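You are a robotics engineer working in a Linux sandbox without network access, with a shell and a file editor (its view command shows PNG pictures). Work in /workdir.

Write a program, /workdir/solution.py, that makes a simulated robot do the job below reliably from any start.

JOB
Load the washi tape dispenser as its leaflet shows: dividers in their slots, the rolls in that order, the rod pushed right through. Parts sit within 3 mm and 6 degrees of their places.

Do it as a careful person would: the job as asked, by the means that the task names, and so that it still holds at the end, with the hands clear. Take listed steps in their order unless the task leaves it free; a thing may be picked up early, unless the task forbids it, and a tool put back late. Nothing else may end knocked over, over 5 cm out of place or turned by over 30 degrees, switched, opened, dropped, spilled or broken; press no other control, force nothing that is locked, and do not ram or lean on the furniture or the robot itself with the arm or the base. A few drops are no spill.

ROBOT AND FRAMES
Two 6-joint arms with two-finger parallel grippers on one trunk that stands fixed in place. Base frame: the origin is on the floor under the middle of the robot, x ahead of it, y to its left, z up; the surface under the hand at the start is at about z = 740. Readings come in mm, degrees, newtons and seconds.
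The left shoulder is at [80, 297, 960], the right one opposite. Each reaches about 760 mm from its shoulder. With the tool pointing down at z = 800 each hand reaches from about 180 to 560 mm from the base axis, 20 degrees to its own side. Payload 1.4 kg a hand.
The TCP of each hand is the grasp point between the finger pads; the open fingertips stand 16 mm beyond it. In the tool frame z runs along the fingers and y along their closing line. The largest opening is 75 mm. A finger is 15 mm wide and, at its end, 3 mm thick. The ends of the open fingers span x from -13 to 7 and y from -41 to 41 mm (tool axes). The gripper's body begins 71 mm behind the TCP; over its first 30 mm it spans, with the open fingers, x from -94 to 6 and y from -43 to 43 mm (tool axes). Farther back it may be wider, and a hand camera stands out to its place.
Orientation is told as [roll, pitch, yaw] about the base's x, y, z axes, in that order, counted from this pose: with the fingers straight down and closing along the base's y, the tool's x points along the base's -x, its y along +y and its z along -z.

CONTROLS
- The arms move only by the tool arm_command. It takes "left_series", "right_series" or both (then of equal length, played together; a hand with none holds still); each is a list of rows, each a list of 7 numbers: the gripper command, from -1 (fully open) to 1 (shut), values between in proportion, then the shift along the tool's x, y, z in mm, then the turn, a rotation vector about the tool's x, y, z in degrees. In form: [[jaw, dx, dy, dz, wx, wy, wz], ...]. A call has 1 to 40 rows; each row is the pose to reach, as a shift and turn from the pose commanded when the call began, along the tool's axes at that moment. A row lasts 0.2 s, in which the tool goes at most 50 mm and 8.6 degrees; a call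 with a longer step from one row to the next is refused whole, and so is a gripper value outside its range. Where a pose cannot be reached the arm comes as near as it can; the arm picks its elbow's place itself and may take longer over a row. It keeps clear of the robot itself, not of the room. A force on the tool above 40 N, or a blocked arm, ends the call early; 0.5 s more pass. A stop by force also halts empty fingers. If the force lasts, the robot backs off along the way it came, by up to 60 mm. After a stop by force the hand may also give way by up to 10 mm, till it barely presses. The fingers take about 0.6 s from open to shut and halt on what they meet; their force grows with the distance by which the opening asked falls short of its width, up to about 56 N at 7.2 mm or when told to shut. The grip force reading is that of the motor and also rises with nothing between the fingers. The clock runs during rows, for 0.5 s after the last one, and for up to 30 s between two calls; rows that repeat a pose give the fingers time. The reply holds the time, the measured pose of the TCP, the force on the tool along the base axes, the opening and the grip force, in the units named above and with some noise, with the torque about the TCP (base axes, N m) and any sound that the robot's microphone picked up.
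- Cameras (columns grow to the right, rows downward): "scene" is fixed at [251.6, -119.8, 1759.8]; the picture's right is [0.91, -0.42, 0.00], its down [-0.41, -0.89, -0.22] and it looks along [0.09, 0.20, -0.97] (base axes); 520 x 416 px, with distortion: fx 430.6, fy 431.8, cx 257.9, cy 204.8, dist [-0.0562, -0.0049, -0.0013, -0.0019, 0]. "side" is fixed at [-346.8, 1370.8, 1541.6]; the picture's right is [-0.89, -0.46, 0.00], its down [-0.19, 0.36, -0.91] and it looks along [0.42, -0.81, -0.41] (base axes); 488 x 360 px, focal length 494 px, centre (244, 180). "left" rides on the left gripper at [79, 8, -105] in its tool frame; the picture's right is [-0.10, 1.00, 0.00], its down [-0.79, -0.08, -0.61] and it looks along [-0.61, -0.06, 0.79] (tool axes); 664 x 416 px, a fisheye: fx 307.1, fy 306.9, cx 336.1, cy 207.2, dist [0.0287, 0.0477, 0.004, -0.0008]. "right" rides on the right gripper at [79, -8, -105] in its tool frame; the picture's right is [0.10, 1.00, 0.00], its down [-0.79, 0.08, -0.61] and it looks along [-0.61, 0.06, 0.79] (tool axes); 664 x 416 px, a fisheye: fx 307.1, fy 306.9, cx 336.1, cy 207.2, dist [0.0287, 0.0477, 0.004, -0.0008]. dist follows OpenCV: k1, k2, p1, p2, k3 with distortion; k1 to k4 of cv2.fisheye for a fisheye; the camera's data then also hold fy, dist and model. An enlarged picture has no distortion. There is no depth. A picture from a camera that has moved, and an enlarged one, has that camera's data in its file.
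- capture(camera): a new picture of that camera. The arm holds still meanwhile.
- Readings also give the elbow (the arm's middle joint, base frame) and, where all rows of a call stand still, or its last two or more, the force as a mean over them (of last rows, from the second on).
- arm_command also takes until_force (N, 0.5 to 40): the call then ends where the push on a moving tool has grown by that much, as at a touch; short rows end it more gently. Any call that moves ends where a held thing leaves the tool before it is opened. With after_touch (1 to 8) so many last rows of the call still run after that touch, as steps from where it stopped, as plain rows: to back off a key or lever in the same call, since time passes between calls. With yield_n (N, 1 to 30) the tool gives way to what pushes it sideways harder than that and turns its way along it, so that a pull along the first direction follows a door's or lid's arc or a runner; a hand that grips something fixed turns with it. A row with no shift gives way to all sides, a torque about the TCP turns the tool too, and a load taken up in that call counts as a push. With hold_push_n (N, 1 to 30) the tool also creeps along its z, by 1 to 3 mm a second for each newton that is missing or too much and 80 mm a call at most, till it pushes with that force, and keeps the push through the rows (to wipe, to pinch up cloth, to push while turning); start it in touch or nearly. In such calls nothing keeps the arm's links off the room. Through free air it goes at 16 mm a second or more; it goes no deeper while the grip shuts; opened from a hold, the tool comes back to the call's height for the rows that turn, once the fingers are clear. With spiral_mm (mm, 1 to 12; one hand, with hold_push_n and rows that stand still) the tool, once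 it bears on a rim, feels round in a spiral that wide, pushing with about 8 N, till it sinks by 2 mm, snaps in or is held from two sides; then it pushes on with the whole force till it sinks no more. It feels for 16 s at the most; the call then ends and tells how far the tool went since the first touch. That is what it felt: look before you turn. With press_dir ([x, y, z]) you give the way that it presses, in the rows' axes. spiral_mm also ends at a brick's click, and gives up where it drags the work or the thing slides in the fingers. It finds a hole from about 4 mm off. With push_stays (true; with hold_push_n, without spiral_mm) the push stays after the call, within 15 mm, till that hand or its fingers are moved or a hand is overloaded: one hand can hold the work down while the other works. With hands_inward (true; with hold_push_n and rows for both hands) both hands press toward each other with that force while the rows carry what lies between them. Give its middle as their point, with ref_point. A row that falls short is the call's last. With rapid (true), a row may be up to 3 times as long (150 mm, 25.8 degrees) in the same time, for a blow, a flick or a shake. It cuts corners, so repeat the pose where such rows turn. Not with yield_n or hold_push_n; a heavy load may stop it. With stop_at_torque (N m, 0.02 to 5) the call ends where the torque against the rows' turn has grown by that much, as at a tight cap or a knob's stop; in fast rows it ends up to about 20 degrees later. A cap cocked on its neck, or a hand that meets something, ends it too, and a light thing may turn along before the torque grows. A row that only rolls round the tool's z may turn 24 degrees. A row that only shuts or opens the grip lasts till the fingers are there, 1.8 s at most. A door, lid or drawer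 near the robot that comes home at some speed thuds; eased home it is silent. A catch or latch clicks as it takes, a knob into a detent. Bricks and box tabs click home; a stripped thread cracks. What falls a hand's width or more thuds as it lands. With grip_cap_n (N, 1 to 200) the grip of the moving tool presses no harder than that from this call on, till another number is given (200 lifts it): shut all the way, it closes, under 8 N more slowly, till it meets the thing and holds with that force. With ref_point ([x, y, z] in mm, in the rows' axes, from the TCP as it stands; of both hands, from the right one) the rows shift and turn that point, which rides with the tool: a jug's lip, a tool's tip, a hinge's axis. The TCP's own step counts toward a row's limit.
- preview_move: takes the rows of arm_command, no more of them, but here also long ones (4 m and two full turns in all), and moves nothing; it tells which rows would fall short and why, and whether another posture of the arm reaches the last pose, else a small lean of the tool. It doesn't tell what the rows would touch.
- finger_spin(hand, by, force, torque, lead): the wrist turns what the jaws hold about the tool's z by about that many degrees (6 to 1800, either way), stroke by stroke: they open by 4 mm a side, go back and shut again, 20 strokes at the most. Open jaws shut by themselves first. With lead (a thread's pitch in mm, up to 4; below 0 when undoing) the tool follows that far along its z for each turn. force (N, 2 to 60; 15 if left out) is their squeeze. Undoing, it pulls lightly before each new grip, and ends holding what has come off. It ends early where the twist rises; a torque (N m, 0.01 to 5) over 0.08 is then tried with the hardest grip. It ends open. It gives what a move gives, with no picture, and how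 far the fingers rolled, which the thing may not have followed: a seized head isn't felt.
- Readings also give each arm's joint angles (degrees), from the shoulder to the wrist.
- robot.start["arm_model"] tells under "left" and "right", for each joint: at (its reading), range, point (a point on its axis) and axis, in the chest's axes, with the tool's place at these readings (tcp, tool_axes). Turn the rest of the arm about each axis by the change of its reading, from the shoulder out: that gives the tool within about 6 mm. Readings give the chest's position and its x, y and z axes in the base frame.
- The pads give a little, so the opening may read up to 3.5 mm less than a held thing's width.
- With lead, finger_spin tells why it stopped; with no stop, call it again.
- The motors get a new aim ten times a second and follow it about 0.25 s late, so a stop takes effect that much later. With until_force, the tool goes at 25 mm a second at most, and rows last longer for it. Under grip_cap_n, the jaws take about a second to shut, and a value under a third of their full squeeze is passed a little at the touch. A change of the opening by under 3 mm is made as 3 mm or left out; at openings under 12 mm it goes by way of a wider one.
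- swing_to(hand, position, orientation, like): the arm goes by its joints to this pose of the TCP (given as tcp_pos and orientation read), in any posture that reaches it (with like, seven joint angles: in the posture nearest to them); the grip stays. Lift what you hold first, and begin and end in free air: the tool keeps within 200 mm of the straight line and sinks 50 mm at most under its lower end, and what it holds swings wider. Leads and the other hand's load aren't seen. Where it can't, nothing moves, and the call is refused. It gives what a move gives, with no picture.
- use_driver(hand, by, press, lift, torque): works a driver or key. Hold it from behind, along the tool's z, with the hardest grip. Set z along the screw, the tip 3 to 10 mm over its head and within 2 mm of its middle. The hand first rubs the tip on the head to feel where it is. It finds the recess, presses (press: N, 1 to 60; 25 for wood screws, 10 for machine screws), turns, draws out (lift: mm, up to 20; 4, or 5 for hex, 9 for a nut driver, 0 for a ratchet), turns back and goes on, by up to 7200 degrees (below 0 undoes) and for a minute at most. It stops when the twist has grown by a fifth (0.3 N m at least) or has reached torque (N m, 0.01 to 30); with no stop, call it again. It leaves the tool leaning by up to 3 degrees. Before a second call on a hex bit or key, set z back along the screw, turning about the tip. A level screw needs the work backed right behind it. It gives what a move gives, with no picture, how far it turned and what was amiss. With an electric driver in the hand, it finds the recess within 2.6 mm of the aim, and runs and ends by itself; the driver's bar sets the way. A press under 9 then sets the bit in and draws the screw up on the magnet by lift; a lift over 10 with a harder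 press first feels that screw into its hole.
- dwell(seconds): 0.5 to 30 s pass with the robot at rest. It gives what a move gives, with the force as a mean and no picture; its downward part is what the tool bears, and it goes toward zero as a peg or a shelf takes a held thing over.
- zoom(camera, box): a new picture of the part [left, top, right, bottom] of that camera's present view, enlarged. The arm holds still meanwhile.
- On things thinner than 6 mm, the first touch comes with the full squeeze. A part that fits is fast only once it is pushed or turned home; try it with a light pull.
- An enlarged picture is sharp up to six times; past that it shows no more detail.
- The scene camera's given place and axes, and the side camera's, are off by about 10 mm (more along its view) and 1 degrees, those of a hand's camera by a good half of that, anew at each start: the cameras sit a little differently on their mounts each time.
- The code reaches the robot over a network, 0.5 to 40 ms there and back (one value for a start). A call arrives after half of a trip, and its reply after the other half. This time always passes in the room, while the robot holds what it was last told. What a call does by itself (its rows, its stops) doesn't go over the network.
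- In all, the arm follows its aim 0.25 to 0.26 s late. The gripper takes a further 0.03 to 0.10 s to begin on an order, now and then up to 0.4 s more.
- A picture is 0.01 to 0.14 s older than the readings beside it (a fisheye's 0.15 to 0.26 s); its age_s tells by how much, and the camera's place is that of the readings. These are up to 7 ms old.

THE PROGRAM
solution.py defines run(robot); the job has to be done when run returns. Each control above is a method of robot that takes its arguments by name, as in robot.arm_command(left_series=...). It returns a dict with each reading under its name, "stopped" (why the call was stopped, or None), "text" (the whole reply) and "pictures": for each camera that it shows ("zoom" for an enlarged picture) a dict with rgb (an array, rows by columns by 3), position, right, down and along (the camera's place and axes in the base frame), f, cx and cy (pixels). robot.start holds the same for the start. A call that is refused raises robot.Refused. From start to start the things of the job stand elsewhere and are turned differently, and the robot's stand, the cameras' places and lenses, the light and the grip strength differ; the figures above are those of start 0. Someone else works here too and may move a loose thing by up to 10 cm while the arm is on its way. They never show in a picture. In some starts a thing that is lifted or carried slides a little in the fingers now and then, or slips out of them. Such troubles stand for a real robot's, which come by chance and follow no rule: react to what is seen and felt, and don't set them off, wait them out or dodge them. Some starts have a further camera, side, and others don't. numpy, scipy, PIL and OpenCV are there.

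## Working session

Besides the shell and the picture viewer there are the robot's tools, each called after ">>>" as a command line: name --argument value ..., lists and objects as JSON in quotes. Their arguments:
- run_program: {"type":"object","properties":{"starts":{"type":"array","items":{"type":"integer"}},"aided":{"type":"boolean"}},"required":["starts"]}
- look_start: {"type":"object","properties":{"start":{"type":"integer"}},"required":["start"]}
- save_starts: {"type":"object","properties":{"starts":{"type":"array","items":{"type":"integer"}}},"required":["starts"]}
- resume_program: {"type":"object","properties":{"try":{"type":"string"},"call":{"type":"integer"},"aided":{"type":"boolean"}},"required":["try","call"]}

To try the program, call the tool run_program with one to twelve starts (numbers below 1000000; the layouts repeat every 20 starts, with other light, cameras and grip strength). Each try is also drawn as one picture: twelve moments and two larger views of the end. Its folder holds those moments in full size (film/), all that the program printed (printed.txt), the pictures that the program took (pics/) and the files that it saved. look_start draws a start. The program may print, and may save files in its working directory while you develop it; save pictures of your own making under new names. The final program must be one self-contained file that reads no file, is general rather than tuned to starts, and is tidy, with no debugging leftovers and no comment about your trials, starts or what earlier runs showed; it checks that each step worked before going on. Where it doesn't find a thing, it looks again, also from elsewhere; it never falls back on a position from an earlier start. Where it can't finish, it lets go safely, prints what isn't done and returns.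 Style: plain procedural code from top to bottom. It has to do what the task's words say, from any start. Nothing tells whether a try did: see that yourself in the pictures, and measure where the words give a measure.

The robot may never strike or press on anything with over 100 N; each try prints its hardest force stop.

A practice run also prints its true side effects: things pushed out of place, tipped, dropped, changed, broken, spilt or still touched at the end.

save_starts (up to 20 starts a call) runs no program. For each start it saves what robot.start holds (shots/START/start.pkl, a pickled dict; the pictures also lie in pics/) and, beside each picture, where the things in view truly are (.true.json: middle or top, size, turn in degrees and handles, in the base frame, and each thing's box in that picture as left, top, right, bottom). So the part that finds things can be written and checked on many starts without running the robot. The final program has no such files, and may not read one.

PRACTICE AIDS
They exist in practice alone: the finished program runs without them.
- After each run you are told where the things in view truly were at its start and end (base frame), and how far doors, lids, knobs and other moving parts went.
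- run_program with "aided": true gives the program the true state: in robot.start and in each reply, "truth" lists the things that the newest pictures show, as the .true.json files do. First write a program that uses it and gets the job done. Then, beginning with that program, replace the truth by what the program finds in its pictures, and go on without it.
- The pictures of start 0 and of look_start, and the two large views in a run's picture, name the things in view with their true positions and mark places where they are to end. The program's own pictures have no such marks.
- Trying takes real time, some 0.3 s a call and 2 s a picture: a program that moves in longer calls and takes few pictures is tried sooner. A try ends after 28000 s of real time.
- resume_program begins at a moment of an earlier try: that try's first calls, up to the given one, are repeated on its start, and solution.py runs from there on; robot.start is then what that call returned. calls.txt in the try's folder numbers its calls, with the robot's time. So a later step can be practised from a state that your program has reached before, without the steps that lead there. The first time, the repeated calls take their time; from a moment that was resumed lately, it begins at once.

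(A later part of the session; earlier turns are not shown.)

```bash
cd /workdir && ls runs | tail -8; ./lg 21 | cut -c1-230 | head -150
```

```text
012_start1
013_start1
014_start13
014_start3
015_start21
015_start23
015_start33
016_start23
/workdir/runs/015_start21
mount left 0.76 [4.38 6.21 -4.18 0.65 -0.48 -0.23]
mount right 0.81 [1.41 -3.23 -8.46 0.11 -0.25 -0.09]
spot left [407.68 4.57 748.] 0 0.75 [409.29 16.49 745.4 -0.53 1.56 0.44]
 watch left 0.76 [1.1 -0.4 -1.2 0.2 -0.3 -0.2] err [-6.7 -0.9 1.8 0.3 -1.3 0.2]
 watch right 0.75 [-2.7 -11.9 -14.7 -2. 3.4 -1.3] err [-4.7 4.1 5.7 2. -3.4 1.3]
NOTE dispenser [419.9 18.1 748. 0. 0. 0.5] [3.6 0.7 1.8 0.3 -1.3 0.3] [6.1 5.7 5.7 2. -3.4 1.4]
 watch left 0.75 [0.6 -0.1 1. -0.3 0. 0.3] err [3.9 0.1 1.7 0.6 -1.3 -0.]
row ['blue', 'green', 'yellow', 'pink'] [138. 287. 336. 333.] 17.31 [0.77 0.] 0.75
row ['blue', 'green', 'yellow', 'pink'] [45. 135. 156. 152.] 11.16 [0.35 0.] 0.78
NOTE order ['pink', 'yellow', 'green', 'blue']
 watch left 0.75 [0. 0.6 -0.6 0.2 -0.1 -0.1] err [3.7 0.2 1.6 0.3 -1.2 0.1]
 watch right 0.71 [-1.6 -0.9 5.7 -0.1 -0.2 0.5] err [6.8 6.7 -0.2 2.1 -3.2 0.9]
spot divider right 29.71 0.51 [21.19 -299.62 -0.54 -0.1 0. 0.08]
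spot divider right 27.67 0.48 [22.11 -260.18 -1.43 -0.52 0. 0.01]
spot divider right 22.53 0.58 [19.81 -219.56 0.32 -0.29 0. 0.07]
rooms [22. 26. 29. 32. 35. 13. -17.]
 watch left 0.75 [-0.1 -0. 0.2 0. -0. -0.1] err [3.7 0.3 1.2 0.3 -1.2 0.2]
loose divider 0.72 [-1.7 0.22 -3.35 0.67 1.19 -0.71] 7
loose divider 0.81 [-0.16 0.53 0.44 0.21 -0.06 -0.] 8
loose divider 0.83 [-0.48 0.34 -1.35 -0. 0.18 0.01] 9
closed 3.5 49.5 30.30
held divider 0.71 [0.73 0.83 0.52] [-3.96 31.8 76.05 0.72 -0.2 2.] dT [5.6 2. -3.6 -0.5 1.6 -0.4] dG [3.5 0.7 -0.1 0.2 -2. 1.5] F [-2.1 -2.4 -0.1] 36.40 10
held divider 0.69 [0.74 0.8 0.51] [-2.38 29.17 59.84 -0.09 4.94 0.1] dT [0.4 0.7 0.6 0. -0. -0.1] dG [-0.6 -0. 0.1 -0. 0.5 -0.] F [-0.8 -0.7 0.6] 39.00 12
held divider 0.64 [0.69 0.82 0.52] [-2.73 28.62 29.72 -0.33 5.09 0.07] dT [0. -0.2 0.1 0.1 0.1 0.1] dG [0.1 -0. -0.7 -0.1 -0.1 0.1] F [-0.2 1.1 0.8] 41.20 14
held divider 0.63 [0.69 0.82 0.49] [-2.51 28.71 29.08 0.08 5.47 -0.18] dT [-1.6 -0.6 -0.6 -0. -0.1 0.1] dG [-0.1 -0. 0.1 -0.1 -0.1 0.1] F [-2.8 -2.9 4.3] 49.50 16
held divider 0.64 [0.7 0.83 0.48] [-1.73 28.3 28.72 -0.04 5.07 -0.13] dT [0.5 -0.5 0.8 0. 0.1 0.1] dG [0.1 -0. -0.1 -0. 0.2 -0.] F [5.9 5.2 3.7] 51.00 18
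held divider 0.64 [0.7 0.83 0.49] [-1.71 28.29 28.73 -0.05 4.85 -0.13] dT [-0.2 -0.1 0.2 -0. 0.1 0.] dG [0. 0. 0.1 -0. -0.2 0.] F [3. 2.6 0.8] 52.50 20
held divider 0.63 [0.69 0.82 0.5] [-4.19 27.76 29.5 -0.17 5.13 -0.14] dT [-0.2 -0.3 0.1 -0. -0. -0.] dG [-0. -0. -0.1 0.1 -0. -0.1] F [-2.9 -2.6 -0.4] 54.00 22
held divider 0.63 [0.69 0.79 0.5] [-4.19 27.55 28.79 0.02 5.05 0.12] dT [-0.5 -0.3 -0.8 -0. -0.1 0.] dG [0. 0. 0. -0. 0. 0.] F [-3.5 -3.3 4.3] 62.50 24
held divider 0.64 [0.7 0.79 0.49] [-3.85 27.81 28.8 -0.18 5.17 0.2] dT [1. 0.7 0. -0. -0. -0.1] dG [0.1 0. -0.1 -0. -0.1 0.] F [-3.8 -3.4 2.2] 64.00 26
held divider 0.65 [0.7 0.81 0.49] [-2.72 29.47 28.34 0.06 5.12 -0.24] dT [0. -0.4 0.7 0.1 0.1 0.] dG [-0. 0. 0.1 0.1 0. -0.] F [2.5 1.4 -0.1] 65.50 28
held divider 0.65 [0.68 0.8 0.51] [-2.17 28.87 29.83 -0.06 4.89 0.13] dT [-0.2 0. 0.1 0. 0. 0.1] dG [0.3 -0.1 -0.1 -0.1 -0. 0.] F [-0.2 -0.7 -0.4] 67.10 30
held divider 0.64 [0.7 0.77 0.43] [-0.21 29.5 15.01 -0.43 3.41 0.75] dT [0.8 1.3 -1.1 0. -0.2 -0.3] dG [0.8 0. 0.4 0.2 -0.8 -0.] F [2.5 2. 4.] 75.40 32
held divider 0.63 [0.71 0.75 0.49] [-0.29 29.45 9.2 0.27 0.52 0.34] dT [-0.9 -0.8 -1.1 -0.1 0. -0.] dG [-0.5 -0.2 0.1 -0.2 0.2 0.] F [-4.4 -4.9 5.3] 79.70 34
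held divider 0.63 [0.7 0.75 0.47] [0.05 29.44 8.76 0.08 -0.38 0.4] dT [0.7 0.5 -0.4 0. 0. -0.1] dG [0.2 0. -0.1 -0. -0. 0.] F [-3.1 -3. 6.] 84.00 36
RESULT divider 0.75 [-0.02 -0.05 0.15 0.17 0. -0.5]
 watch left 0.70 [-1.1 -0.6 -0. 0.1 -0.1 -0.2] err [3.6 1.6 1.8 0.3 -1.2 0.6]
 watch right 0.69 [-15.2 3.9 -0.1 0.4 1.7 0.7] err [6.5 6.8 -0.1 1.9 -3.1 1.]
spot divider right 30.05 0.49 [21.58 -300.3 -0.73 -0.16 0. 0.07]
spot divider right 27.67 0.47 [22.38 -260.82 -1.49 -0.54 0. 0.05]
spot divider right 14.58 0.14 [-107.82 -315.51 0.29 0.02 -0.02 -90.03]
rooms [27. 31. 33. 36. 35. 20. 8.]
 watch left 0.74 [0.7 -0.2 0.2 0. -0.1 0.1] err [3.5 1.9 1.6 0.3 -1.2 0.5]
loose divider 0.78 [-5.15 5.51 -2.78 1.16 0.6 -0.39] 44
loose divider 0.82 [-0.32 -0.12 0.08 -0.01 -0.26 -0.11] 45
loose divider 0.76 [1.17 -0.36 -0.83 0.02 -0.03 -0.06] 46
closed 3.5 50.1 103.50
held divider 0.71 [0.71 0.73 0.67] [-5.12 2.69 74.64 0.5 2.13 0.48] dT [4.9 1.8 -3.8 -0.5 1.4 -0.4] dG [2. -0.3 -0.7 -0.1 0.6 -0.1] F [-1.6 -2.7 -0.9] 109.90 47
held divider 0.68 [0.7 0.75 0.6] [-2.03 0.92 59.22 -0.34 4.57 -0.02] dT [0.4 0.9 0.2 -0.1 -0.1 -0.1] dG [-0. -0. 0. -0.2 -0.3 0.1] F [-2.9 -2.3 0.7] 112.00 49
held divider 0.66 [0.67 0.78 0.55] [-2.96 -0.72 32.56 0.18 5.02 0.92] dT [-0.4 -0.3 -0.1 0.1 0.1 0.] dG [-0.2 0.7 -0.1 0.2 -0.2 1.1] F [-0.6 0.8 -0.1] 114.20 51
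held divider 0.67 [0.65 0.82 0.49] [-2.58 0.11 30.16 0.27 4.94 0.97] dT [-0.6 -1. 0.2 -0.1 0. 0.1] dG [-0. 0.2 -0. 0. -0.2 0.4] F [-3. -2.7 -0.7] 115.80 53
held divider 0.67 [0.67 0.82 0.52] [-1.64 -0.43 30.7 -0.06 5.01 -0.06] dT [-0.4 -0.6 0.5 0.2 0.1 0.1] dG [-0.1 -0. 0.1 0. 0.1 -0.] F [0.1 -1.4 -0.3] 117.40 55
held divider 0.67 [0.68 0.84 0.52] [-1.87 -0.49 28.82 0.07 4.82 -0.39] dT [-0.1 0.4 -0.8 -0. -0.1 -0.] dG [-0. 0. 0.1 -0. -0.1 0.] F [-2.7 -3.8 3.] 125.80 57
held divider 0.66 [0.67 0.82 0.51] [-1.85 -0.58 28.89 -0.23 4.97 -0.11] dT [-0. -0.7 1. 0.1 0. 0.] dG [0. -0. 0. -0. 0. 0.] F [3.6 3.8 1.8] 127.40 59
held divider 0.65 [0.67 0.83 0.51] [-2.95 -0.97 29.04 -0.31 5.01 -0.07] dT [0.1 0.2 0.2 0. -0. 0.] dG [0.2 0. -0.1 0. -0.1 -0.] F [-0.8 -1.3 -0.6] 128.90 61
held divider 0.67 [0.67 0.82 0.51] [-2.89 -0.56 28.93 -0.17 4.91 0.05] dT [-0.1 0.3 -1. -0. -0.1 0.1] dG [-0.1 -0. 0.1 -0. -0. 0.] F [-3.2 -3. 4.4] 137.30 63
held divider 0.67 [0.68 0.84 0.51] [-2.85 -0.49 28.97 -0.31 4.87 0.12] dT [-0.1 -0.4 0.3 0.1 0.1 -0.] dG [0. 0. 0. -0.1 -0. 0.1] F [-2.6 -3.9 2.2] 139.00 65
held divider 0.66 [0.66 0.84 0.48] [-3.33 1.17 29.63 0.38 5.19 -0.02] dT [1.5 0.9 0.9 -0.2 0.1 -0.1] dG [0.6 0.1 1.8 0.2 -0. -0.1] F [5.1 4.3 -0.8] 140.70 67
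held divider 0.67 [0.66 0.84 0.48] [-4.01 1.24 24.2 0.05 4.92 0.25] dT [-0. 0.7 -1.3 0.1 -0.1 -0.2] dG [-0.4 -0. -1.8 -0.1 -0.1 0.1] F [2.9 3.3 3.8] 149.60 69
held divider 0.67 [0.66 0.83 0.5] [-3.3 1.11 23.38 0.88 6.83 0.23] dT [-0.7 -0.8 -0.2 -0.1 0.1 0.1] dG [-0.3 0. -0. 0. 0.3 -0.] F [-6. -4. 5.5] 154.80 71
held divider 0.66 [0.67 0.83 0.49] [-0.34 1.1 25.82 0.14 4.91 -0.03] dT [0.6 -0.2 1. 0.1 0.1 -0.] dG [0. 0. -0.3 0. 0.3 -0.] F [3.1 3.9 -1.1] 156.40 73
held divider 0.67 [0.68 0.84 0.51] [0.08 -0.33 31.21 0. 4.21 -0.09] dT [-0.8 -0.5 -0.2 -0.1 -0.1 0.1] dG [-0. -0.1 0.1 -0.1 -0.2 -0.] F [-2. -2.2 -0.5] 158.10 75
held divider 0.67 [0.66 0.83 0.52] [-1.53 -0.5 33.1 -0.25 4.69 -0.06] dT [0. -0. 0.1 0. -0. 0.] dG [-0. 0.1 0.1 0.1 0.1 -0.] F [0.4 0.3 -0.1] 159.80 77
held divider 0.66 [0.67 0.82 0.54] [-2.63 -0.44 31.87 -0.35 5.04 -0.34] dT [0.3 0.5 0.1 -0. 0.1 -0.] dG [-0.1 -0. 0.2 -0. -0.1 0.] F [1.4 1.1 1.4] 161.40 79
held divider 0.66 [0.67 0.81 0.5] [-3.24 1.75 24.71 0.47 5.11 -0.37] dT [-0.9 -0.6 -0.8 0.1 -0.1 0.1] dG [0.1 0.1 -0.1 0.1 -0.1 0.] F [-4.5 -4.2 4.5] 169.80 81
held divider 0.68 [0.66 0.83 0.52] [-1.85 1.14 23.71 0.18 6.26 -0.17] dT [1. 0.8 -0.1 -0. 0.1 -0.1] dG [-0.1 -0.1 -0.1 -0. 0.2 -0.] F [-4.5 -2.7 3.1] 175.10 83
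TROUBLE the divider does not find its slot 175.10 158
spot left [425.61 -28.88 748.] 0 0.66 [420.59 20.84 748.31 -0.16 0.14 0.94]
 watch left 0.74 [-0. -1.4 -0.4 0.2 -0.1 -0.3] err [1.7 2.5 1.5 0.3 -1.3 0.8]
 watch right 0.73 [-11.2 0.8 -4.5 0.2 1.7 -0.7] err [8.3 7.9 5.7 2. -3.2 2.]
NOTE dispenser [420.3 18.5 748. 0. 0. 0.3] [3.5 0.7 1.5 0.3 -1.3 0.2] [5.9 5.9 5.7 2. -3.2 1.4]
held divider 0.69 [0.71 0.84 0.55] [-5.01 6.48 69.59 4.84 1.08 0.39] dT [5.9 1.7 1.4 -0.1 1.5 0.3] dG [0.1 -0. 0.2 -0.1 -0.1 0.1] F [-1.9 -1.7 -0.2] 199.60 87
held divider 0.68 [0.7 0.83 0.54] [-4.53 2.4 59.72 0.23 5.19 -0.25] dT [1.4 1.7 1.1 0. -0. -0.1] dG [-0.4 0.1 0.6 0.2 0.4 -0.1] F [-5.5 -4.9 -1.] 201.70 89
held divider 0.68 [0.71 0.83 0.52] [-2.47 -0.22 59.22 0.12 5.49 -0.22] dT [-0.2 -0.1 0. -0.1 0. 0.] dG [0.1 -0.1 -0.4 -0.1 0.3 0.] F [-0.9 -0.1 -0.1] 203.30 91
held divider 0.65 [0.67 0.75 0.52] [-1.01 -2.2 30.9 -0.34 4.91 -0.1] dT [-1.1 -1.4 -0.1 0.2 0.1 0.2] dG [-0.1 -0. -0.2 -0.1 -0.3 0.] F [-2.5 -3.5 0.5] 205.40 93
held divider 0.64 [0.67 0.83 0.54] [-2.17 -0.63 30.49 -0.35 4.88 0.02] dT [-0.3 -0.6 0.5 0.1 0.1 0.] dG [0.2 -0. -0.4 0.1 -0. -0.] F [-0.4 0.1 -0.3] 206.90 95
held divider 0.66 [0.68 0.85 0.51] [-1.95 -0.39 28.7 -0.31 4.49 0.35] dT [0.1 0.7 -0.8 -0.1 -0.2 -0.1] dG [0. 0. 0.2 -0.1 -0.2 0.1] F [-3.9 -2.9 2.1] 215.30 97
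held divider 0.65 [0.67 0.81 0.5] [-1.9 -0.09 28.76 -0.12 4.48 0.18] dT [0.9 0.7 0. 0. -0. -0.1] dG [0.1 0. 0. 0. -0.1 -0.] F [-3.8 -4. 0.8] 216.80 99
held divider 0.65 [0.67 0.83 0.51] [-4.17 0.99 30.18 0.19 5.52 -0.1] dT [0.3 0.5 0. -0. 0. -0.1] dG [-0.2 0. -0.1 0.1 0.2 -0.] F [-2.3 -1.7 -0.4] 218.40 101
held divider 0.65 [0.66 0.83 0.52] [-3.89 1.09 23.93 0.04 5.74 -0.05] dT [-0. -0.1 0.2 0.2 0. 0.] dG [0. -0.1 -0. -0.1 0.2 0.1] F [5.4 4.2 3.1] 226.90 103
held divider 0.65 [0.66 0.82 0.52] [-3.57 1.02 23.21 0.6 7.26 0.11] dT [-0.5 -0.5 -0.3 -0.2 0.1 0.1] dG [-0.1 -0. 0.1 0. -0.2 -0.] F [-3.7 -3.4 3.] 232.00 105
held divider 0.64 [0.67 0.83 0.49] [-0.3 1.17 26.92 0.11 4.75 -0.29] dT [0.6 -0.4 0.6 0. 0. -0.] dG [-0. 0. -0.3 0. 0.2 -0.] F [-1.3 -0.2 -0.1] 233.80 107
held divider 0.64 [0.65 0.84 0.52] [-0.23 0.36 30.75 0.06 4.45 -0.28] dT [-0.4 -0.2 0.1 0. -0. 0.] dG [-0. -0. -0.1 -0. -0.1 0.] F [2.9 2.1 -0.8] 235.40 109
held divider 0.64 [0.67 0.78 0.53] [-1.77 -1.61 30.94 -0.24 4.63 0.12] dT [0.1 0. 0. -0. 0.1 0.1] dG [0.1 -0. 0. -0. 0. -0.] F [2.4 2.8 -0.4] 236.90 111
held divider 0.66 [0.67 0.82 0.53] [-1.3 -1.67 28.51 -0.1 4.16 0.31] dT [-1. -0.3 -1. 0. -0.2 0.] dG [-0. 0.1 0.3 0.1 -0.3 -0.1] F [-5.5 -4.6 4.7] 245.30 113
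held divider 0.65 [0.67 0.8 0.53] [-1.47 -1.15 28.73 -0.39 4.69 -0.22] dT [0.1 0. 0.7 0.1 0. -0.] dG [0. -0. 0. -0. 0.1 0.1] F [-2.5 -2.5 1.3] 246.80 115
held divider 0.64 [0.65 0.82 0.52] [-2.8 0.23 29.35 -0.03 5.06 -0.08] dT [0.2 -0.1 0.3 0. 0.1 -0.] dG [0.2 0. 0. -0. -0.1 0.] F [1.3 1.1 0.4] 248.40 117
held divider 0.65 [0.66 0.83 0.49] [-3.57 1.94 24.88 0.02 4.74 -0.23] dT [0.9 1.2 -1. -0. -0.1 -0.2] dG [-0.1 0.1 0. 0.1 -0.1 -0.] F [-4. -4. 1.3] 256.80 119
held divider 0.65 [0.67 0.81 0.48] [-3.23 1.8 24.19 0.75 6.55 -0.03] dT [-0.9 -0.8 -0. -0.1 0.1 0.2] dG [-0.1 0. -0. 0. 0. -0.] F [-3.9 -4.4 2.9] 261.90 121
TROUBLE the divider does not find its slot 261.90 222
spot left [425.46 -30.7 748.] 0 0.68 [420.91 18.12 747.78 -0.42 0.03 0.57]
 watch left 0.75 [0.1 0.9 0.7 0.4 -0.1 -0.1] err [3.1 -0.8 1.4 0.3 -1.2 0.3]
 watch right 0.73 [-10.4 4.2 -3.9 0.4 1.8 -0.3] err [6.9 5.1 5.7 2. -3.2 1.6]
NOTE dispenser [420.6 19.1 748. 0. 0. 0.4] [3.3 0.3 1.4 0.3 -1.2 0.2] [6. 6.2 5.7 2. -3.2 1.4]
held divider 0.69 [0.7 0.84 0.56] [-4.72 6.43 70.21 4.8 0.9 0.31] dT [5.9 1.8 1.5 -0.2 1.6 0.2] dG [0.1 -0.1 0.2 -0.2 -0. 0.1] F [-1.4 -2.1 -1.] 286.30 125
held divider 0.69 [0.7 0.82 0.52] [-4.06 2.95 59.11 0.31 5. -0.26] dT [1.6 1.9 0.7 -0.1 -0. -0.1] dG [-0.2 0.1 0.2 0.2 0.3 -0.2] F [-2.2 -2.5 -0.2] 288.30 127
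held divider 0.69 [0.7 0.83 0.55] [-2.11 -0.61 59.47 -0.36 5.27 0.18] dT [0.3 -0.2 0.6 0.1 0. -0.1] dG [-0.1 -0.1 -0.1 -0.2 0. 0.1] F [3.9 3.9 0.2] 289.80 129
held divider 0.65 [0.66 0.78 0.54] [-2.63 -1.39 31.81 -0.12 5.06 -0.14] dT [-0.8 -0.4 -0.6 0. 0.1 0.] dG [-0.1 -0. -0.1 0. -0. -0.1] F [-2.3 -2.3 0.5] 291.90 131
held divider 0.65 [0.67 0.79 0.53] [-2.08 -1.45 28.76 0.3 5.14 -0.14] dT [-1.1 -0.6 -0.5 0.1 -0. 0.3] dG [0.2 0. -0.4 -0. 0.1 0.] F [-3.9 -2.7 3.3] 300.10 133
held divider 0.66 [0.67 0.8 0.54] [-1.72 -1.26 29.26 -0.12 4.95 -0.18] dT [-0.2 -1. 1. 0.1 0. -0.] dG [-0.2 0. 0.1 0.1 -0.1 -0.] F [-3.3 -3.9 0.2] 301.60 135
held divider 0.66 [0.68 0.81 0.51] [-1.18 -0.46 28.73 0.02 4.8 0.05] dT [-0.1 0.3 -0.5 -0.1 -0.1 0.] dG [0.3 -0. 0. -0.1 0. 0.1] F [-2.8 -2.9 3.9] 309.90 137
held divider 0.67 [0.68 0.82 0.52] [-2.08 -0.23 28.83 -0.12 4.76 -0.02] dT [0.2 -0.1 0.3 0.1 0.1 0.] dG [0. 0. 0. -0. -0.1 0.] F [0.4 0.1 1.3] 311.40 139
held divider 0.65 [0.66 0.82 0.52] [-3.55 -0.09 29.27 -0.13 5.02 -0.06] dT [0.1 -0.5 0.3 -0.1 0.1 0.] dG [-0. 0. -0. 0.1 0.1 -0.1] F [-2.3 -2. -0.5] 313.00 141
held divider 0.66 [0.66 0.82 0.51] [-3.36 -0.09 28.88 0.16 5.04 0.01] dT [-0.1 0.5 -0.7 -0. -0.1 -0.] dG [0. -0. 0. -0. -0. 0.] F [-2.5 -3. 4.4] 321.30 143
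held divider 0.65 [0.66 0.83 0.51] [-3.2 0.07 29.2 -0.01 5.15 0.02] dT [0. -0.2 0.3 0.1 0. 0.] dG [0. -0. 0. -0. -0. 0.] F [-2.8 -3.5 0.9] 322.90 145
held divider 0.66 [0.67 0.83 0.49] [-3.94 1.88 24.92 -0.38 4.54 -0.03] dT [1.6 1.8 -0.4 0. -0. -0.2] dG [0.1 0.1 0.1 0. -0.2 0.1] F [2.3 1.9 4.1] 331.20 147
held divider 0.65 [0.67 0.81 0.5] [-2.02 0.99 23.43 0.03 6.37 0.09] dT [-0.7 -1.1 -0.2 -0.1 0.1 0.1] dG [-0.2 -0.1 0. 0. 0.2 -0.1] F [-4.5 -4.1 3.1] 336.40 149
TROUBLE the divider does not find its slot 336.40 271
spot left [425.3 -28.13 748.] 0 0.67 [420.93 20.84 749.05 -0.18 0.08 0.76]
 watch left 0.74 [-0.5 -3.1 -0.4 -0. -0.1 -0.6] err [1.4 3.2 2.1 0.6 -1.3 0.9]
 watch right 0.74 [-10.7 1.9 -4.3 0.2 1.8 -0.5] err [7.2 7.5 5.7 2. -3.2 1.8]
NOTE dispenser [421.7 18.8 748. 0. 0. 0.3] [3.9 1.6 2.1 0.6 -1.3 0.4] [6.2 5.8 5.7 2. -3.2 1.3]
held divider 0.68 [0.7 0.82 0.54] [-5.31 6.41 70.88 5.14 0.67 0.69] dT [5.3 1.9 1.4 -0.1 1.5 0.3] dG [0.1 -0. 0.1 -0.1 -0. 0.1] F [-2.5 -2.9 -0.2] 360.80 153
held divider 0.68 [0.7 0.83 0.54] [-3.84 2.07 58.92 0.08 5.1 -0.34] dT [1.6 2. 0.9 -0. 0. -0.1] dG [-0.3 0.1 0.5 0.2 0.2 -0.1] F [-5.4 -4.7 -0.7] 362.90 155
held divider 0.68 [0.71 0.83 0.53] [-1.84 -0.04 59.04 -0.28 5.23 0.07] dT [0. -0.3 0.4 -0. 0. -0.] dG [-0.2 -0.1 -0.4 -0.2 0.2 0.1] F [0.7 1.4 0.7] 364.50 157
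held divider 0.66 [0.66 0.79 0.53] [-2.68 -1.52 32.47 -0.54 5.31 -0.01] dT [-0.8 -0.7 -0. 0.1 0.2 0.1] dG [0.3 -0. -0.3 -0. -0.2 -0.] F [0.5 0.8 1.] 366.70 159
held divider 0.64 [0.67 0.81 0.53] [-2.06 -1.25 28.71 0.16 5.08 0.03] dT [-0.5 -0.4 -0.8 0. -0.1 0.1] dG [0. 0. -0.2 0. 0.1 0.] F [-3.8 -2.6 5.1] 375.10 161
held divider 0.66 [0.68 0.82 0.52] [-1.9 -0.56 29.18 0.11 4.97 -0.08] dT [-0.7 -0.9 0.8 0.1 0.1 0.1] dG [-0. 0. 0.2 0. -0.2 -0.] F [-3.1 -1.8 0.8] 376.60 163
held divider 0.65 [0.68 0.82 0.53] [-1.4 -0.32 28.71 0.08 4.76 -0.33] dT [0.1 0.2 -0.5 -0.1 -0.1 0.] dG [0. -0. -0.1 -0. 0. 0.] F [-2.1 -2.6 3.8] 385.00 165
held divider 0.66 [0.68 0.84 0.53] [-1.54 -0.16 28.84 -0.21 5.01 -0.36] dT [0. -0.2 0.5 0. 0.1 0.] dG [-0. 0. 0. 0. -0. 0.] F [-2.1 -2.4 1.1] 386.60 167
held divider 0.66 [0.67 0.83 0.53] [-2.11 -0.29 28.68 -0.11 4.66 -0.03] dT [0.4 0.1 0.3 0.1 -0. -0.] dG [0.1 0. 0. 0. -0. -0.] F [0.7 1.4 0.] 388.10 169
held divider 0.66 [0.67 0.83 0.53] [-4.87 -0.46 31.73 -0.35 5.53 0.07] dT [0.4 0.6 -0.2 -0.1 0.1 -0.1] dG [-0. -0. 0. -0. 0. -0.] F [-2.5 -1.7 -0.1] 389.70 171
held divider 0.66 [0.67 0.84 0.52] [-3.59 0.76 30.74 0.13 5.01 0.07] dT [0.8 0.8 -0.4 -0. -0.1 -0.2] dG [0. 0. -0. 0.1 -0.1 -0.] F [-0.6 -0.7 0.2] 391.20 173
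held divider 0.65 [0.66 0.83 0.48] [-3.22 1.25 24.15 -0.06 4.87 0.51] dT [0. 0.1 -0.4 -0. -0. -0.1] dG [0.1 -0. 0.1 -0.1 0. 0.1] F [2.1 3. 3.6] 399.60 175
held divider 0.66 [0.67 0.83 0.48] [-2.15 1.03 23.24 0.78 6.62 0.37] dT [-0.6 -0.8 -0.5 -0.1 0.1 0.1] dG [-0.3 0.1 0. 0.1 0.3 -0.] F [-2.6 -2.8 4.1] 404.70 177
held divider 0.64 [0.67 0.85 0.48] [-0.38 1.1 25.9 -0.2 4.99 0.02] dT [0.7 0.2 0.9 0.2 0. -0.1] dG [-0.2 -0. -0.2 0. 0.4 -0.] F [1.9 2.1 -1.1] 406.50 179
held divider 0.65 [0.66 0.8 0.51] [-0.48 -1.58 31.14 -0.23 4.52 0.09] dT [-0.6 -0.7 0.3 -0. -0.1 0.1] dG [0.6 -0.1 -0.2 -0.2 0.2 0.1] F [5.1 4.6 -0.4] 408.10 181
held divider 0.65 [0.66 0.82 0.53] [-0.93 -0.92 32.88 -0.06 4.38 0.03] dT [-0.6 -0.4 -0.1 -0.1 -0. 0.1] dG [-0.6 -0. 0.1 0.1 -0.1 -0.1] F [0.4 -1.2 0.4] 409.60 183
held divider 0.66 [0.67 0.84 0.52] [-1.24 -0.12 28.53 0.25 4.25 -0.08] dT [-0.4 0.3 -0.8 0.1 -0. -0.] dG [0. 0. 0.2 -0. -0.3 0.] F [-3.4 -2.6 4.4] 418.00 185
TROUBLE the divider does not find its slot 418.00 332
spot left [420.12 -29.72 748.] 0 0.46 [429.34 15.63 737.38 1.93 -1.06 1.95]
spot left [420.12 -29.72 748.] 16 0.30 [450.13 -22.71 707.97 9.19 -6.43 10.08]
spot left [420.12 -29.72 748.] -16 0.32 [427.81 -1.27 722.06 -1.36 6.32 -5.45]
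spot left [420.12 -29.72 748.] 32 0.18 [409.76 0.63 741.94 9.67 -1.67 25.38]
spot left [420.12 -29.72 748.] -32 0.17 [416.77 -26.42 691.12 -2.16 11.91 -27.06]
spot left [421.72 71.92 748.] 0 0.42 [418.1 23.32 751.54 -4.75 1.21 -2.33]
spot left [421.72 71.92 748.] 16 0.26 [402.61 47.15 779.59 2.46 -0.73 4.65]
spot left [421.72 71.92 748.] -16 0.23 [413.53 32.44 759.39 -8.51 6.14 -11.3]
spot left [421.72 71.92 748.] 32 0.18 [424.59 26.53 726.37 1.84 -0.52 22.58]
spot left [421.72 71.92 748.] -32 0.16 [431.1 65.85 751.92 -0.64 -0.38 -33.45]
spot right [533.23 192.84 748.] 0 0.22 [588.52 176.79 730. -3.82 2.84 -3.7]
spot right [533.23 192.84 748.] 16 0.20 [580.3 179.61 738.43 6.01 2.7 6.57]
spot right [533.23 192.84 748.] -16 0.13 [538.84 122.42 753.89 -4.21 -3.79 -15.88]
spot right [533.23 192.84 748.] 32 0.20 [573.58 182.76 732.87 4.88 5.59 28.85]
spot right [533.23 192.84 748.] -32 0.13 [547.32 128.78 746.83 -6.73 -4.07 -33.18]
spot right [410.58 -7.06 748.] 0 0.66 [406.97 23.37 747.32 0.46 1.95 0.54]
 watch left 0.69 [14.8 -3.9 -0.3 0.1 -0.1 -0.2] err [-11. 4.9 1.8 0.2 -1.3 0.3]
 watch right 0.73 [4.7 -1.8 -6.3 -0.3 -0.3 -0.3] err [-7.5 9.9 5.5 2.1 -3.2 1.5]
NOTE dispenser [421.1 19.2 748. 0. 0. 0.5] [3.5 0.8 1.8 0.2 -1.3 0.2] [6.3 5.7 5.5 2.1 -3.2 1.4]
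```

```bash
cd /workdir && ls runs/015_start21 | grep -E "o0(69|70|81|82)"; python3 mont.py /tmp/m.jpg 2 800 runs/015_start21/o069_held.jpg runs/015_start21/o070_held.jpg; cat mont.py | head -20
```

```text
o069_held.jpg
o070_held.jpg
o081_held.jpg
o082_held.jpg
import sys, cv2, numpy as np
def mont(files, out, cols=3, w=664, h=None, label=True):
    ims=[]
    for f in files:
        im=cv2.imread(f) if isinstance(f,str) else f
        s=w/im.shape[1]
        if h and im.shape[0]*s>h: s=h/im.shape[0]
        im=cv2.resize(im,None,fx=s,fy=s,interpolation=cv2.INTER_AREA if s<1 else cv2.INTER_CUBIC)
        if label and isinstance(f,str): cv2.putText(im,'/'.join(f.split('/')[1::2])[-34:],(3,14),0,0.45,(0,255,255),1)
        ims.append(im)
    rows=[]
    for i in range(0,len(ims),cols):
        r=ims[i:i+cols]; H=max(x.shape[0] for x in r)
        row=np.zeros((H,w*cols,3),np.uint8)
        for j,x in enumerate(r): row[:x.shape[0],j*w:j*w+min(w,x.shape[1])]=x[:,:w]
        rows.append(row)
    cv2.imwrite(out,np.vstack(rows))
if __name__=='__main__':
    mont(sys.argv[4:],sys.argv[1],int(sys.argv[2]),int(sys.argv[3]))
```

View /tmp/m.jpg

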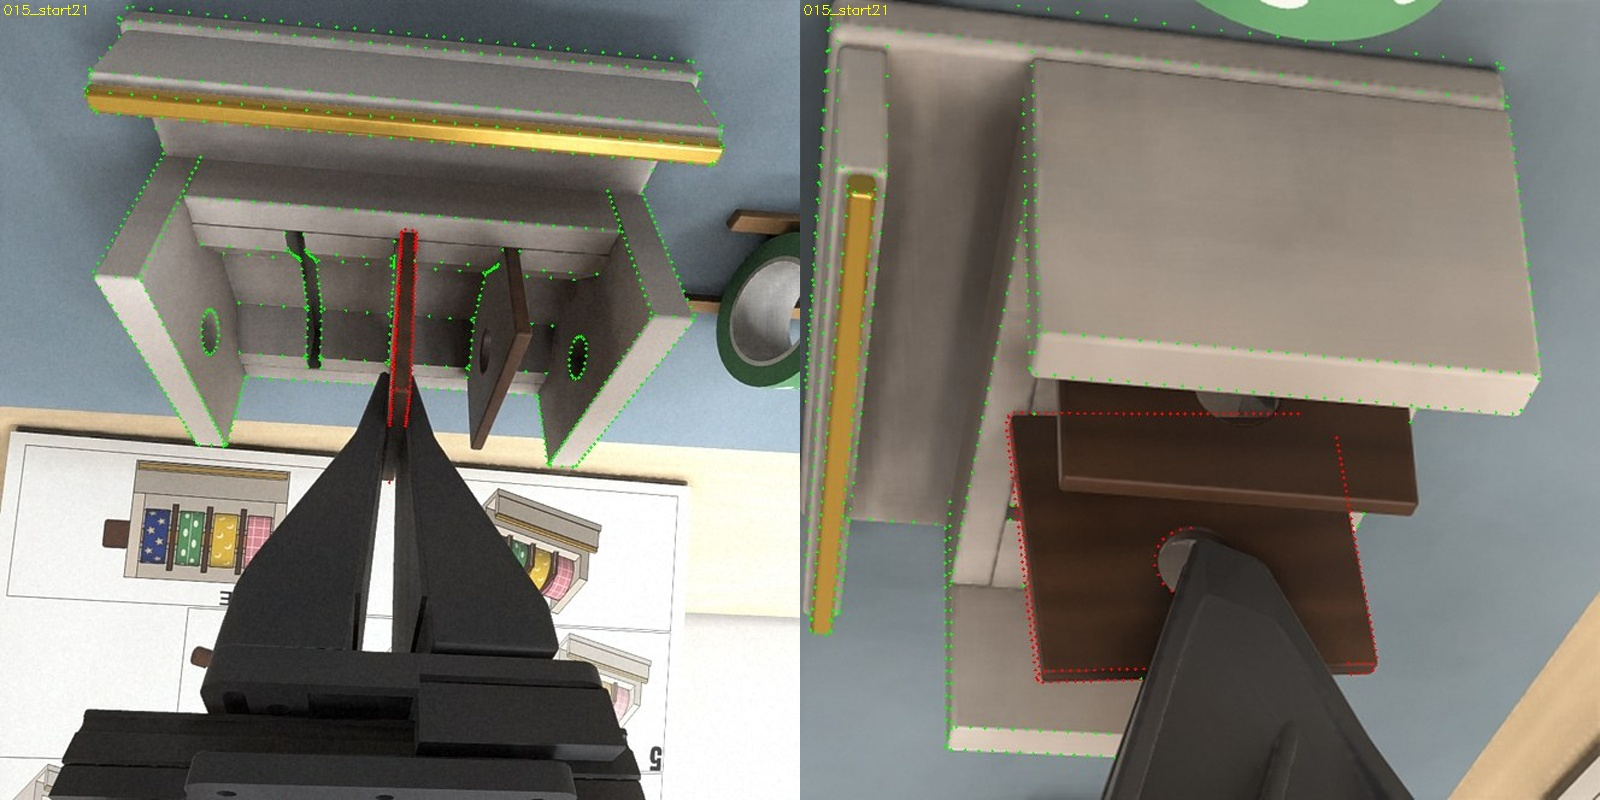

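```bash
cd /workdir && ./lg 33 | sed -n '/checkpoint rolls/,$p' | cut -c1-200 | head -75
```

```text
checkpoint rolls 340
 watch left 0.64 [17.8 13.1 -6.8 1.6 -2.1 0.2] err [-4.1 -2.5 -3.1 1.2 3.1 2.2]
 watch right 0.63 [-8.8 -2.2 -2.2 0.2 2. -0.7] err [10.6 -0.7 2.1 -3.7 -4.7 0.3]
spot rod right 72.13 0.78 [-113.18 -308.77 18.86 0.03 -0. 0.33]
rooms [15. 10. 14. -6. 18. 12. 18. -4. 21. 14. 21. -3. 24. 15. 25. -2.]
 watch left 0.68 [1.4 1.6 0.8 0.1 -0.1 0.1] err [-4.9 -3.7 -4.2 1.1 3.1 2.1]
loose rod 0.75 [0.86 8.57 4.72 -0.1 0. -1.2] 162
loose rod 0.76 [-1.36 1.99 -1.86 0.87 0. -0.08] 163
loose rod 0.74 [-1.57 -1.35 -0.05 -0.05 -0. 0.24] 164
loose rod 0.73 [-0.33 0.24 -0.5 0.04 -0. -0.01] 165
closed 22.8 41.9 343.30
held rod 0.69 [0.62 0.74 0.65] [-4.52 -90.56 86.27 -0.05 1.86 0.62] dT [2.9 2.5 0.9 -2. 0.4 0.7] dG [0.1 -0.2 0.3 0.2 0. 0.2] F [-6.3 0. -0.4] 348.20 166
held rod 0.69 [0.42 0.77 0.77] [-0.61 -74.91 37.04 0.04 -0.18 -0.14] dT [-0.9 0.1 0.5 0.2 -0.2 0.1] dG [-0.1 0.5 -0.4 -0. 0. -0.1] F [2.7 -0.4 -0.9] 351.20 168
 watch left 0.63 [-4.5 -4.2 2.3 -1.1 0.2 -0.2] err [-1.1 -1.6 -4.2 2.3 2.9 2.4]
 watch left 0.61 [-2.1 -3.2 -0.8 -0.1 0.2 -0.3] err [0.1 1.5 -3.2 2.4 2.7 2.8]
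 watch left 0.61 [-2.5 -2.7 -4.3 0.1 0.3 -0.3] err [2. 5.2 0.8 2.3 2.3 3.1]
braced [-0.7 -0.55 -2.02 0.66 1.07 -1.05] [-4.5 11.2 22.7]
held rod 0.63 [0.54 0.78 0.68] [0.71 -67.75 39.25 0.15 -0.33 0.06] dT [-0.4 -0.4 0.6 -0.1 -0.2 -0.1] dG [0.1 -0.6 0.4 -0.2 -0. -0.1] F [-0.1 -0.1 0.5] 364.80 170
held rod 0.64 [0.51 0.78 0.7] [1.98 -66.84 38.54 0.01 -0.2 -0.35] dT [-0.7 0.5 -0.1 0.2 0.1 -0.] dG [0. 0. -0. 0. -0. 0.] F [-1.9 -0.4 -0.1] 366.20 172
held rod 0.64 [0.42 0.78 0.65] [-0.04 -67.03 36.49 0.03 0.05 0.05] dT [-0.7 -0.1 -0.3 -0. 0.1 -0.1] dG [-0. 0.5 -0.3 0.3 -0. -0.1] F [-4.1 0.5 0.2] 367.70 174
held rod 0.65 [0.42 0.78 0.66] [-0.21 -66.26 36.11 -0.13 -0.02 0.07] dT [-0.7 0.1 0.3 0.1 0. -0.] dG [0. -0. -0. -0.1 -0. 0.] F [-4.1 0.5 0.2] 367.70 176
held rod 0.64 [0.42 0.77 0.66] [-2.54 -62.55 34.61 -0.71 0.24 0.15] dT [-0. 0.4 0. 0.1 0.2 0.1] dG [0. 0.1 -0.1 0.1 0. -0.] F [-0.1 -1.4 0.2] 370.60 178
 push 2.36 1.40 [-2.7 10.6 22.]
held rod 0.64 [0.46 0.78 0.64] [-2.1 -62.55 33.64 -1.39 0.56 -0.18] dT [0.3 -0.8 -0.1 0.2 0. 0.] dG [0. -0.6 0.5 0.3 -0. 0.] F [2.3 -5.7 1.6] 373.10 180
 push 2.39 5.77 [-3.6 11.4 23.2]
held rod 0.63 [0.44 0.79 0.66] [-2.02 -63.3 33.42 -0.93 0.55 -0.15] dT [1. -0.1 0.1 0.1 -0.3 -0.] dG [0.1 -0.5 0.5 0.4 -0. 0.] F [2.6 -6.6 1.5] 375.60 182
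 push 1.61 6.68 [-4. 12. 23.7]
held rod 0.64 [0.41 0.79 0.68] [-1.97 -63.49 33.34 -0.82 0.61 -0.26] dT [0.7 0.1 0.1 0. 0.1 0.] dG [0. -0.1 0.2 0.5 -0. 0.] F [-5.4 -9.1 1.] 378.10 184
 push 1.42 8.93 [-3. 11.9 23.]
held rod 0.64 [0.46 0.79 0.66] [-1.73 -62.79 32.95 -1.1 0.96 -0.7] dT [-0. 0.4 -0.4 0.1 0.5 0.2] dG [-0. -0.1 0.1 0.2 0. 0.] F [1.5 -11.1 1.6] 380.60 186
 push 2.14 11.14 [-2. 12.4 23.7]
held rod 0.63 [0.5 0.79 0.7] [-1.63 -62.31 32.91 -0.75 0.78 -0.63] dT [0.2 0.4 -0.2 0.1 0.4 0.3] dG [-0. 0.1 -0.1 0.2 0. -0.] F [1.7 -11.9 2.] 383.10 188
 push 2.61 11.95 [-2.6 12.7 23.9]
held rod 0.63 [0.5 0.78 0.71] [-1.7 -61.72 33.17 -0.46 0.7 -0.39] dT [0.4 0.3 -0.1 -0. 0.3 -0.1] dG [-0.1 0.5 -0.3 0.3 -0. -0.] F [1.1 -13.3 -0.4] 385.60 190
 push 3.19 13.33 [-2.6 11.7 23.9]
held rod 0.64 [0.53 0.77 0.69] [-1.65 -60.05 33.32 -0.58 0.68 -0.63] dT [-0.6 0.7 -1. -0. 0.8 0.2] dG [-0.1 1. -0.8 0.1 -0. -0.] F [-4.2 -14.5 -2.1] 388.10 192
 push 4.87 14.37 [-2.6 12.7 23.2]
held rod 0.63 [0.49 0.76 0.68] [-1.5 -60.39 33.45 -0.98 0.73 -0.12] dT [1.6 -0.2 -0.2 -0.1 0. 0.] dG [-0.1 -0.1 -0.2 -1. -0. 0.2] F [-1.3 -17.9 -2.] 390.60 194
 push 4.53 17.85 [-1.7 13. 23.2]
held rod 0.64 [0.48 0.77 0.69] [-1.12 -61.15 33.59 -1. 0.59 0.05] dT [1.5 0. 0.1 -0.1 -0.2 -0.] dG [-0. -0.2 0.1 -0.4 0. 0.1] F [-2.7 -19. -1.] 393.00 196
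 push 3.77 18.91 [-1.6 12.5 24.6]
held rod 0.63 [0.48 0.77 0.68] [-0.89 -60.37 33.57 -0.96 0.33 -0.79] dT [0.2 0.3 -0.9 0.2 0.4 0.3] dG [-0. 0.3 -0.3 0. 0. 0.] F [1.1 -21.3 -0.5] 395.50 198
 push 4.56 21.32 [-3.3 13.5 24.9]
held rod 0.64 [0.47 0.77 0.66] [-0.51 -57.89 33.24 -1.98 0.24 -0.18] dT [-0.7 0.1 -0.9 0.2 0.6 0.2] dG [-0.2 0.9 -0.9 -0.3 0. 0.2] F [-6. -25.8 -0.3] 398.00 200
 push 7.09 25.61 [-2. 13.2 25.3]
held rod 0.63 [0.49 0.65 0.5] [0.03 -59.93 37.42 0.64 0.08 -0.63] dT [3.8 0.3 -1.8 0.1 -0.1 0.2] dG [-0.1 0.7 -0.1 2.2 -0. -0.2] F [-3.5 -27.2 2.1] 400.50 202
 push 4.98 27.08 [-1.1 12.9 24.5]
held rod 0.63 [0.48 0.77 0.68] [-0.25 -60.03 33.67 -1.19 0.36 -0.26] dT [0.5 0.2 0.2 0. 0.2 0.1] dG [0. -0.5 0. -1.7 0. 0.3] F [-7. -27.3 1.4] 403.10 204
 push 4.90 27.08 [-2.6 14.7 25.3]
NOTE right stopped in row 7 (right hand): the arm was blocked; the commanded pose is now the measured one 405.90
TROUBLE the push on the rod was stopped 405.90 430
spot left [554.8 410.67 748.] 0 0.14 [632.5 430.48 758.18 3.66 -9.09 0.08]
spot left [554.8 410.67 748.] 16 0.12 [593.7 415.73 775.16 -1.46 4.45 14.58]
spot left [554.8 410.67 748.] -16 0.14 [567.35 444.94 802.03 7.73 -3.74 -11.92]
spot left [554.8 410.67 748.] 32 0.12 [562.27 453.52 798.88 6.02 -1.11 30.99]
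spot left [554.8 410.67 748.] -32 0.14 [566.47 424.87 815.11 -4.39 -6.26 -25.16]
spot left [616.47 -41.85 748.] 0 0.31 [645.69 14.16 765.64 4.46 -1.94 3.11]
spot left [616.47 -41.85 748.] 16 0.30 [574.94 30.08 716.16 10.1 1.19 12.11]
spot left [616.47 -41.85 748.] -16 0.19 [657.41 -20.65 747.63 -6.1 5.07 -17.13]
spot left [616.47 -41.85 748.] 32 0.24 [612.42 10.03 685.1 14.86 -4.76 28.42]
spot left [616.47 -41.85 748.] -32 0.28 [654.21 -48.74 757.8 -12.96 4.27 -33.03]
spot right [501.52 -62.49 748.] 0 0.57 [507.9 -4.14 730.65 -3.64 0.86 0.83]
 watch left 0.60 [20.4 29.5 2.2 1. -0.6 1.9] err [-11.6 -19.8 -3.7 1.3 2.9 1.1]
 watch right 0.64 [12. -5. -1.1 0. -0.7 0.8] err [-9.6 -18.1 1.1 -3.2 -3.3 -1.8]
NOTE dispenser [521. 13.9 748. 0. 0. 2.3] [-3. -3.2 -3.7 1.2 3. 2.5] [8.6 -1.2 1.1 -3.2 -3.3 -0.3]
held rod 0.69 [0.62 0.71 0.68] [0.39 -85.68 82.39 -2.4 1.69 0.58] dT [-1.5 -1.4 1.8 -1. 0.8 -1.1] dG [0.4 -1.8 1.2 -0.7 -0. -0.4] F [-4.7 -0.7 -0.4] 436.90 209
held rod 0.68 [0.42 0.78 0.75] [-0.59 -79.15 36.97 -0.29 -0.05 0.3] dT [0.1 -0.6 -0.3 0.2 0.1 0.2] dG [0. -0.4 0.3 0. 0. -0.] F [0.6 -1. 0.] 440.00 211
 watch left 0.63 [-3.5 -3.9 2.3 -0.9 0.1 -0.3] err [-0.3 -0.5 -4.8 2.2 2.9 2.8]
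 watch left 0.61 [-2.6 -3. -1.5 -0.2 0.3 -0.4] err [1.2 2.3 -3.1 2.4 2.6 3.2]
 watch left 0.61 [-2.4 -2.7 -4. 0.1 0.2 -0.3] err [3.1 5.5 0.6 2.2 2.3 3.5]
braced [-1.3 -2.13 -0.71 0.98 0.94 -1.19] [-3.5 12.8 22.9]
held rod 0.63 [0.44 0.78 0.68] [0.76 -68.7 37.89 0.07 0. -0.34] dT [-0.1 0.4 0. 0.1 0.1 0.1] dG [0. 0.1 -0. 0.1 -0. -0.1] F [1.5 -0.1 0.6] 453.40 213
held rod 0.64 [0.46 0.77 0.67] [0.7 -68.27 37.91 0.02 0.01 -0.38] dT [-0.3 0.1 -0.3 -0. 0.2 0.] dG [-0. 0.3 -0.2 0.1 -0. -0.] F [1.5 -0.1 0.6] 453.40 215
held rod 0.63 [0.47 0.78 0.64] [0.86 -60.28 37.66 0.17 0.03 -0.55] dT [-0.8 0.2 -0.5 -0. 0.1 0.] dG [-0.1 0.5 -0.3 0.3 -0. -0.] F [-1.7 0.3 -0.1] 456.50 217
 push 4.62 -0.37 [-0.6 12.3 23.1]
```

```bash
cd /workdir && sed 's/  */ /g; s/\[ /[/g; s/ \]/]/g' runs/015_start23/log.txt | grep -n -A14 "spot blue" | cut -c1-150 | head -24; grep -c . runs/015_start23/calls.txt; grep -i -m3 "other arm" runs/015_start23/calls.txt | cut -c1-400;  grep -i -m3 "left the tool" runs/015_start21/calls.txt | cut -c1-400; tail -3 runs/015_start21/printed.txt
```

```text
118:spot blue roll left 26.28 0.78 [-9.61 227.36 23.15 0.06 -0. -0.01]
119-rooms [16. 21. 24. 26. 22. 4. -34.]
120- watch right 0.72 [-0.5 -0. 0.1 -0. 0.1 0.] err [0.9 -6.8 0.5 -1.4 -0. -0.4]
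121-loose blue roll 0.80 [1.99 1.53 6.96 1.16 0. 1.81] 125
122-loose blue roll 0.82 [-0.58 -1.75 0.16 0.44 -0. 0.13] 126
123-loose blue roll 0.62 [-1.14 -0.68 -0.21 0.15 0. 0.3] 127
124-closed 19.8 18.1 275.60
125-held blue roll 0.70 [0.65 0.72 0.79] [7.54 -36.76 85.83 -1.23 0.1 -1.33] dT [-0.5 9.9 12.4 0.3 0. 1.2] dG [0.7 -0.2 0.2 -1.2 0. -0.4] F [-2.6 4.7 
126-held blue roll 0.70 [0.63 0.73 0.8] [2.59 -41.08 84.89 -0.28 0.09 -0.51] dT [0. -0.1 0.1 0. 0.3 -0.] dG [0.1 -0. 0. -0. 0. -0.] F [-2.1 3.4 -1.3] 
127-held blue roll 0.69 [0.65 0.71 0.8] [2.43 -41.29 84.79 -0.3 0.05 -0.51] dT [-0.3 -0.1 0. -0.1 -0. 0.] dG [-0.2 -0. 0.1 -0.2 -0. -0.1] F [-1.9 2. -
128-held blue roll 0.70 [0.65 0.71 0.8] [2.43 -41.33 84.78 -0.32 0.05 -0.52] dT [0. -0. 0. -0. -0. 0.] dG [0. -0. 0. -0. -0. -0.] F [-0.8 2.7 0.5] 286
129-held blue roll 0.69 [0.65 0.71 0.8] [2.38 -41.37 84.78 -0.35 0.04 -0.52] dT [0. -0.1 0. -0. -0. 0.] dG [-0. 0. 0. -0. -0. -0.] F [-0.6 1.9 0.] 287
130-held blue roll 0.69 [0.65 0.7 0.79] [2.38 -41.39 84.74 -0.34 0.03 -0.5] dT [0. -0. 0. 0. -0. 0.] dG [0. 0. -0. 0. -0. 0.] F [-1.2 2.5 -0.4] 289.10
131-held blue roll 0.70 [0.65 0.7 0.79] [2.34 -41.4 84.73 -0.32 -0. -0.5] dT [0.1 -0. 0. -0. -0. 0.] dG [-0. 0. 0. 0. -0. 0.] F [-0.1 1.7 -0.8] 290.40
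132-held blue roll 0.70 [0.66 0.7 0.79] [2.34 -41.42 84.7 -0.33 0. -0.5] dT [0. -0. 0. -0. 0. -0.] dG [0. 0. -0. -0. -0. -0.] F [-0.8 0.8 -0.4] 291.70
545
Setting the rod failed: the rod is not to be seen in the dispenser.
Setting the rod failed: the rod is not to be seen in the dispenser.
Stopped, as the rod could not be set. Not done: the rod.
```

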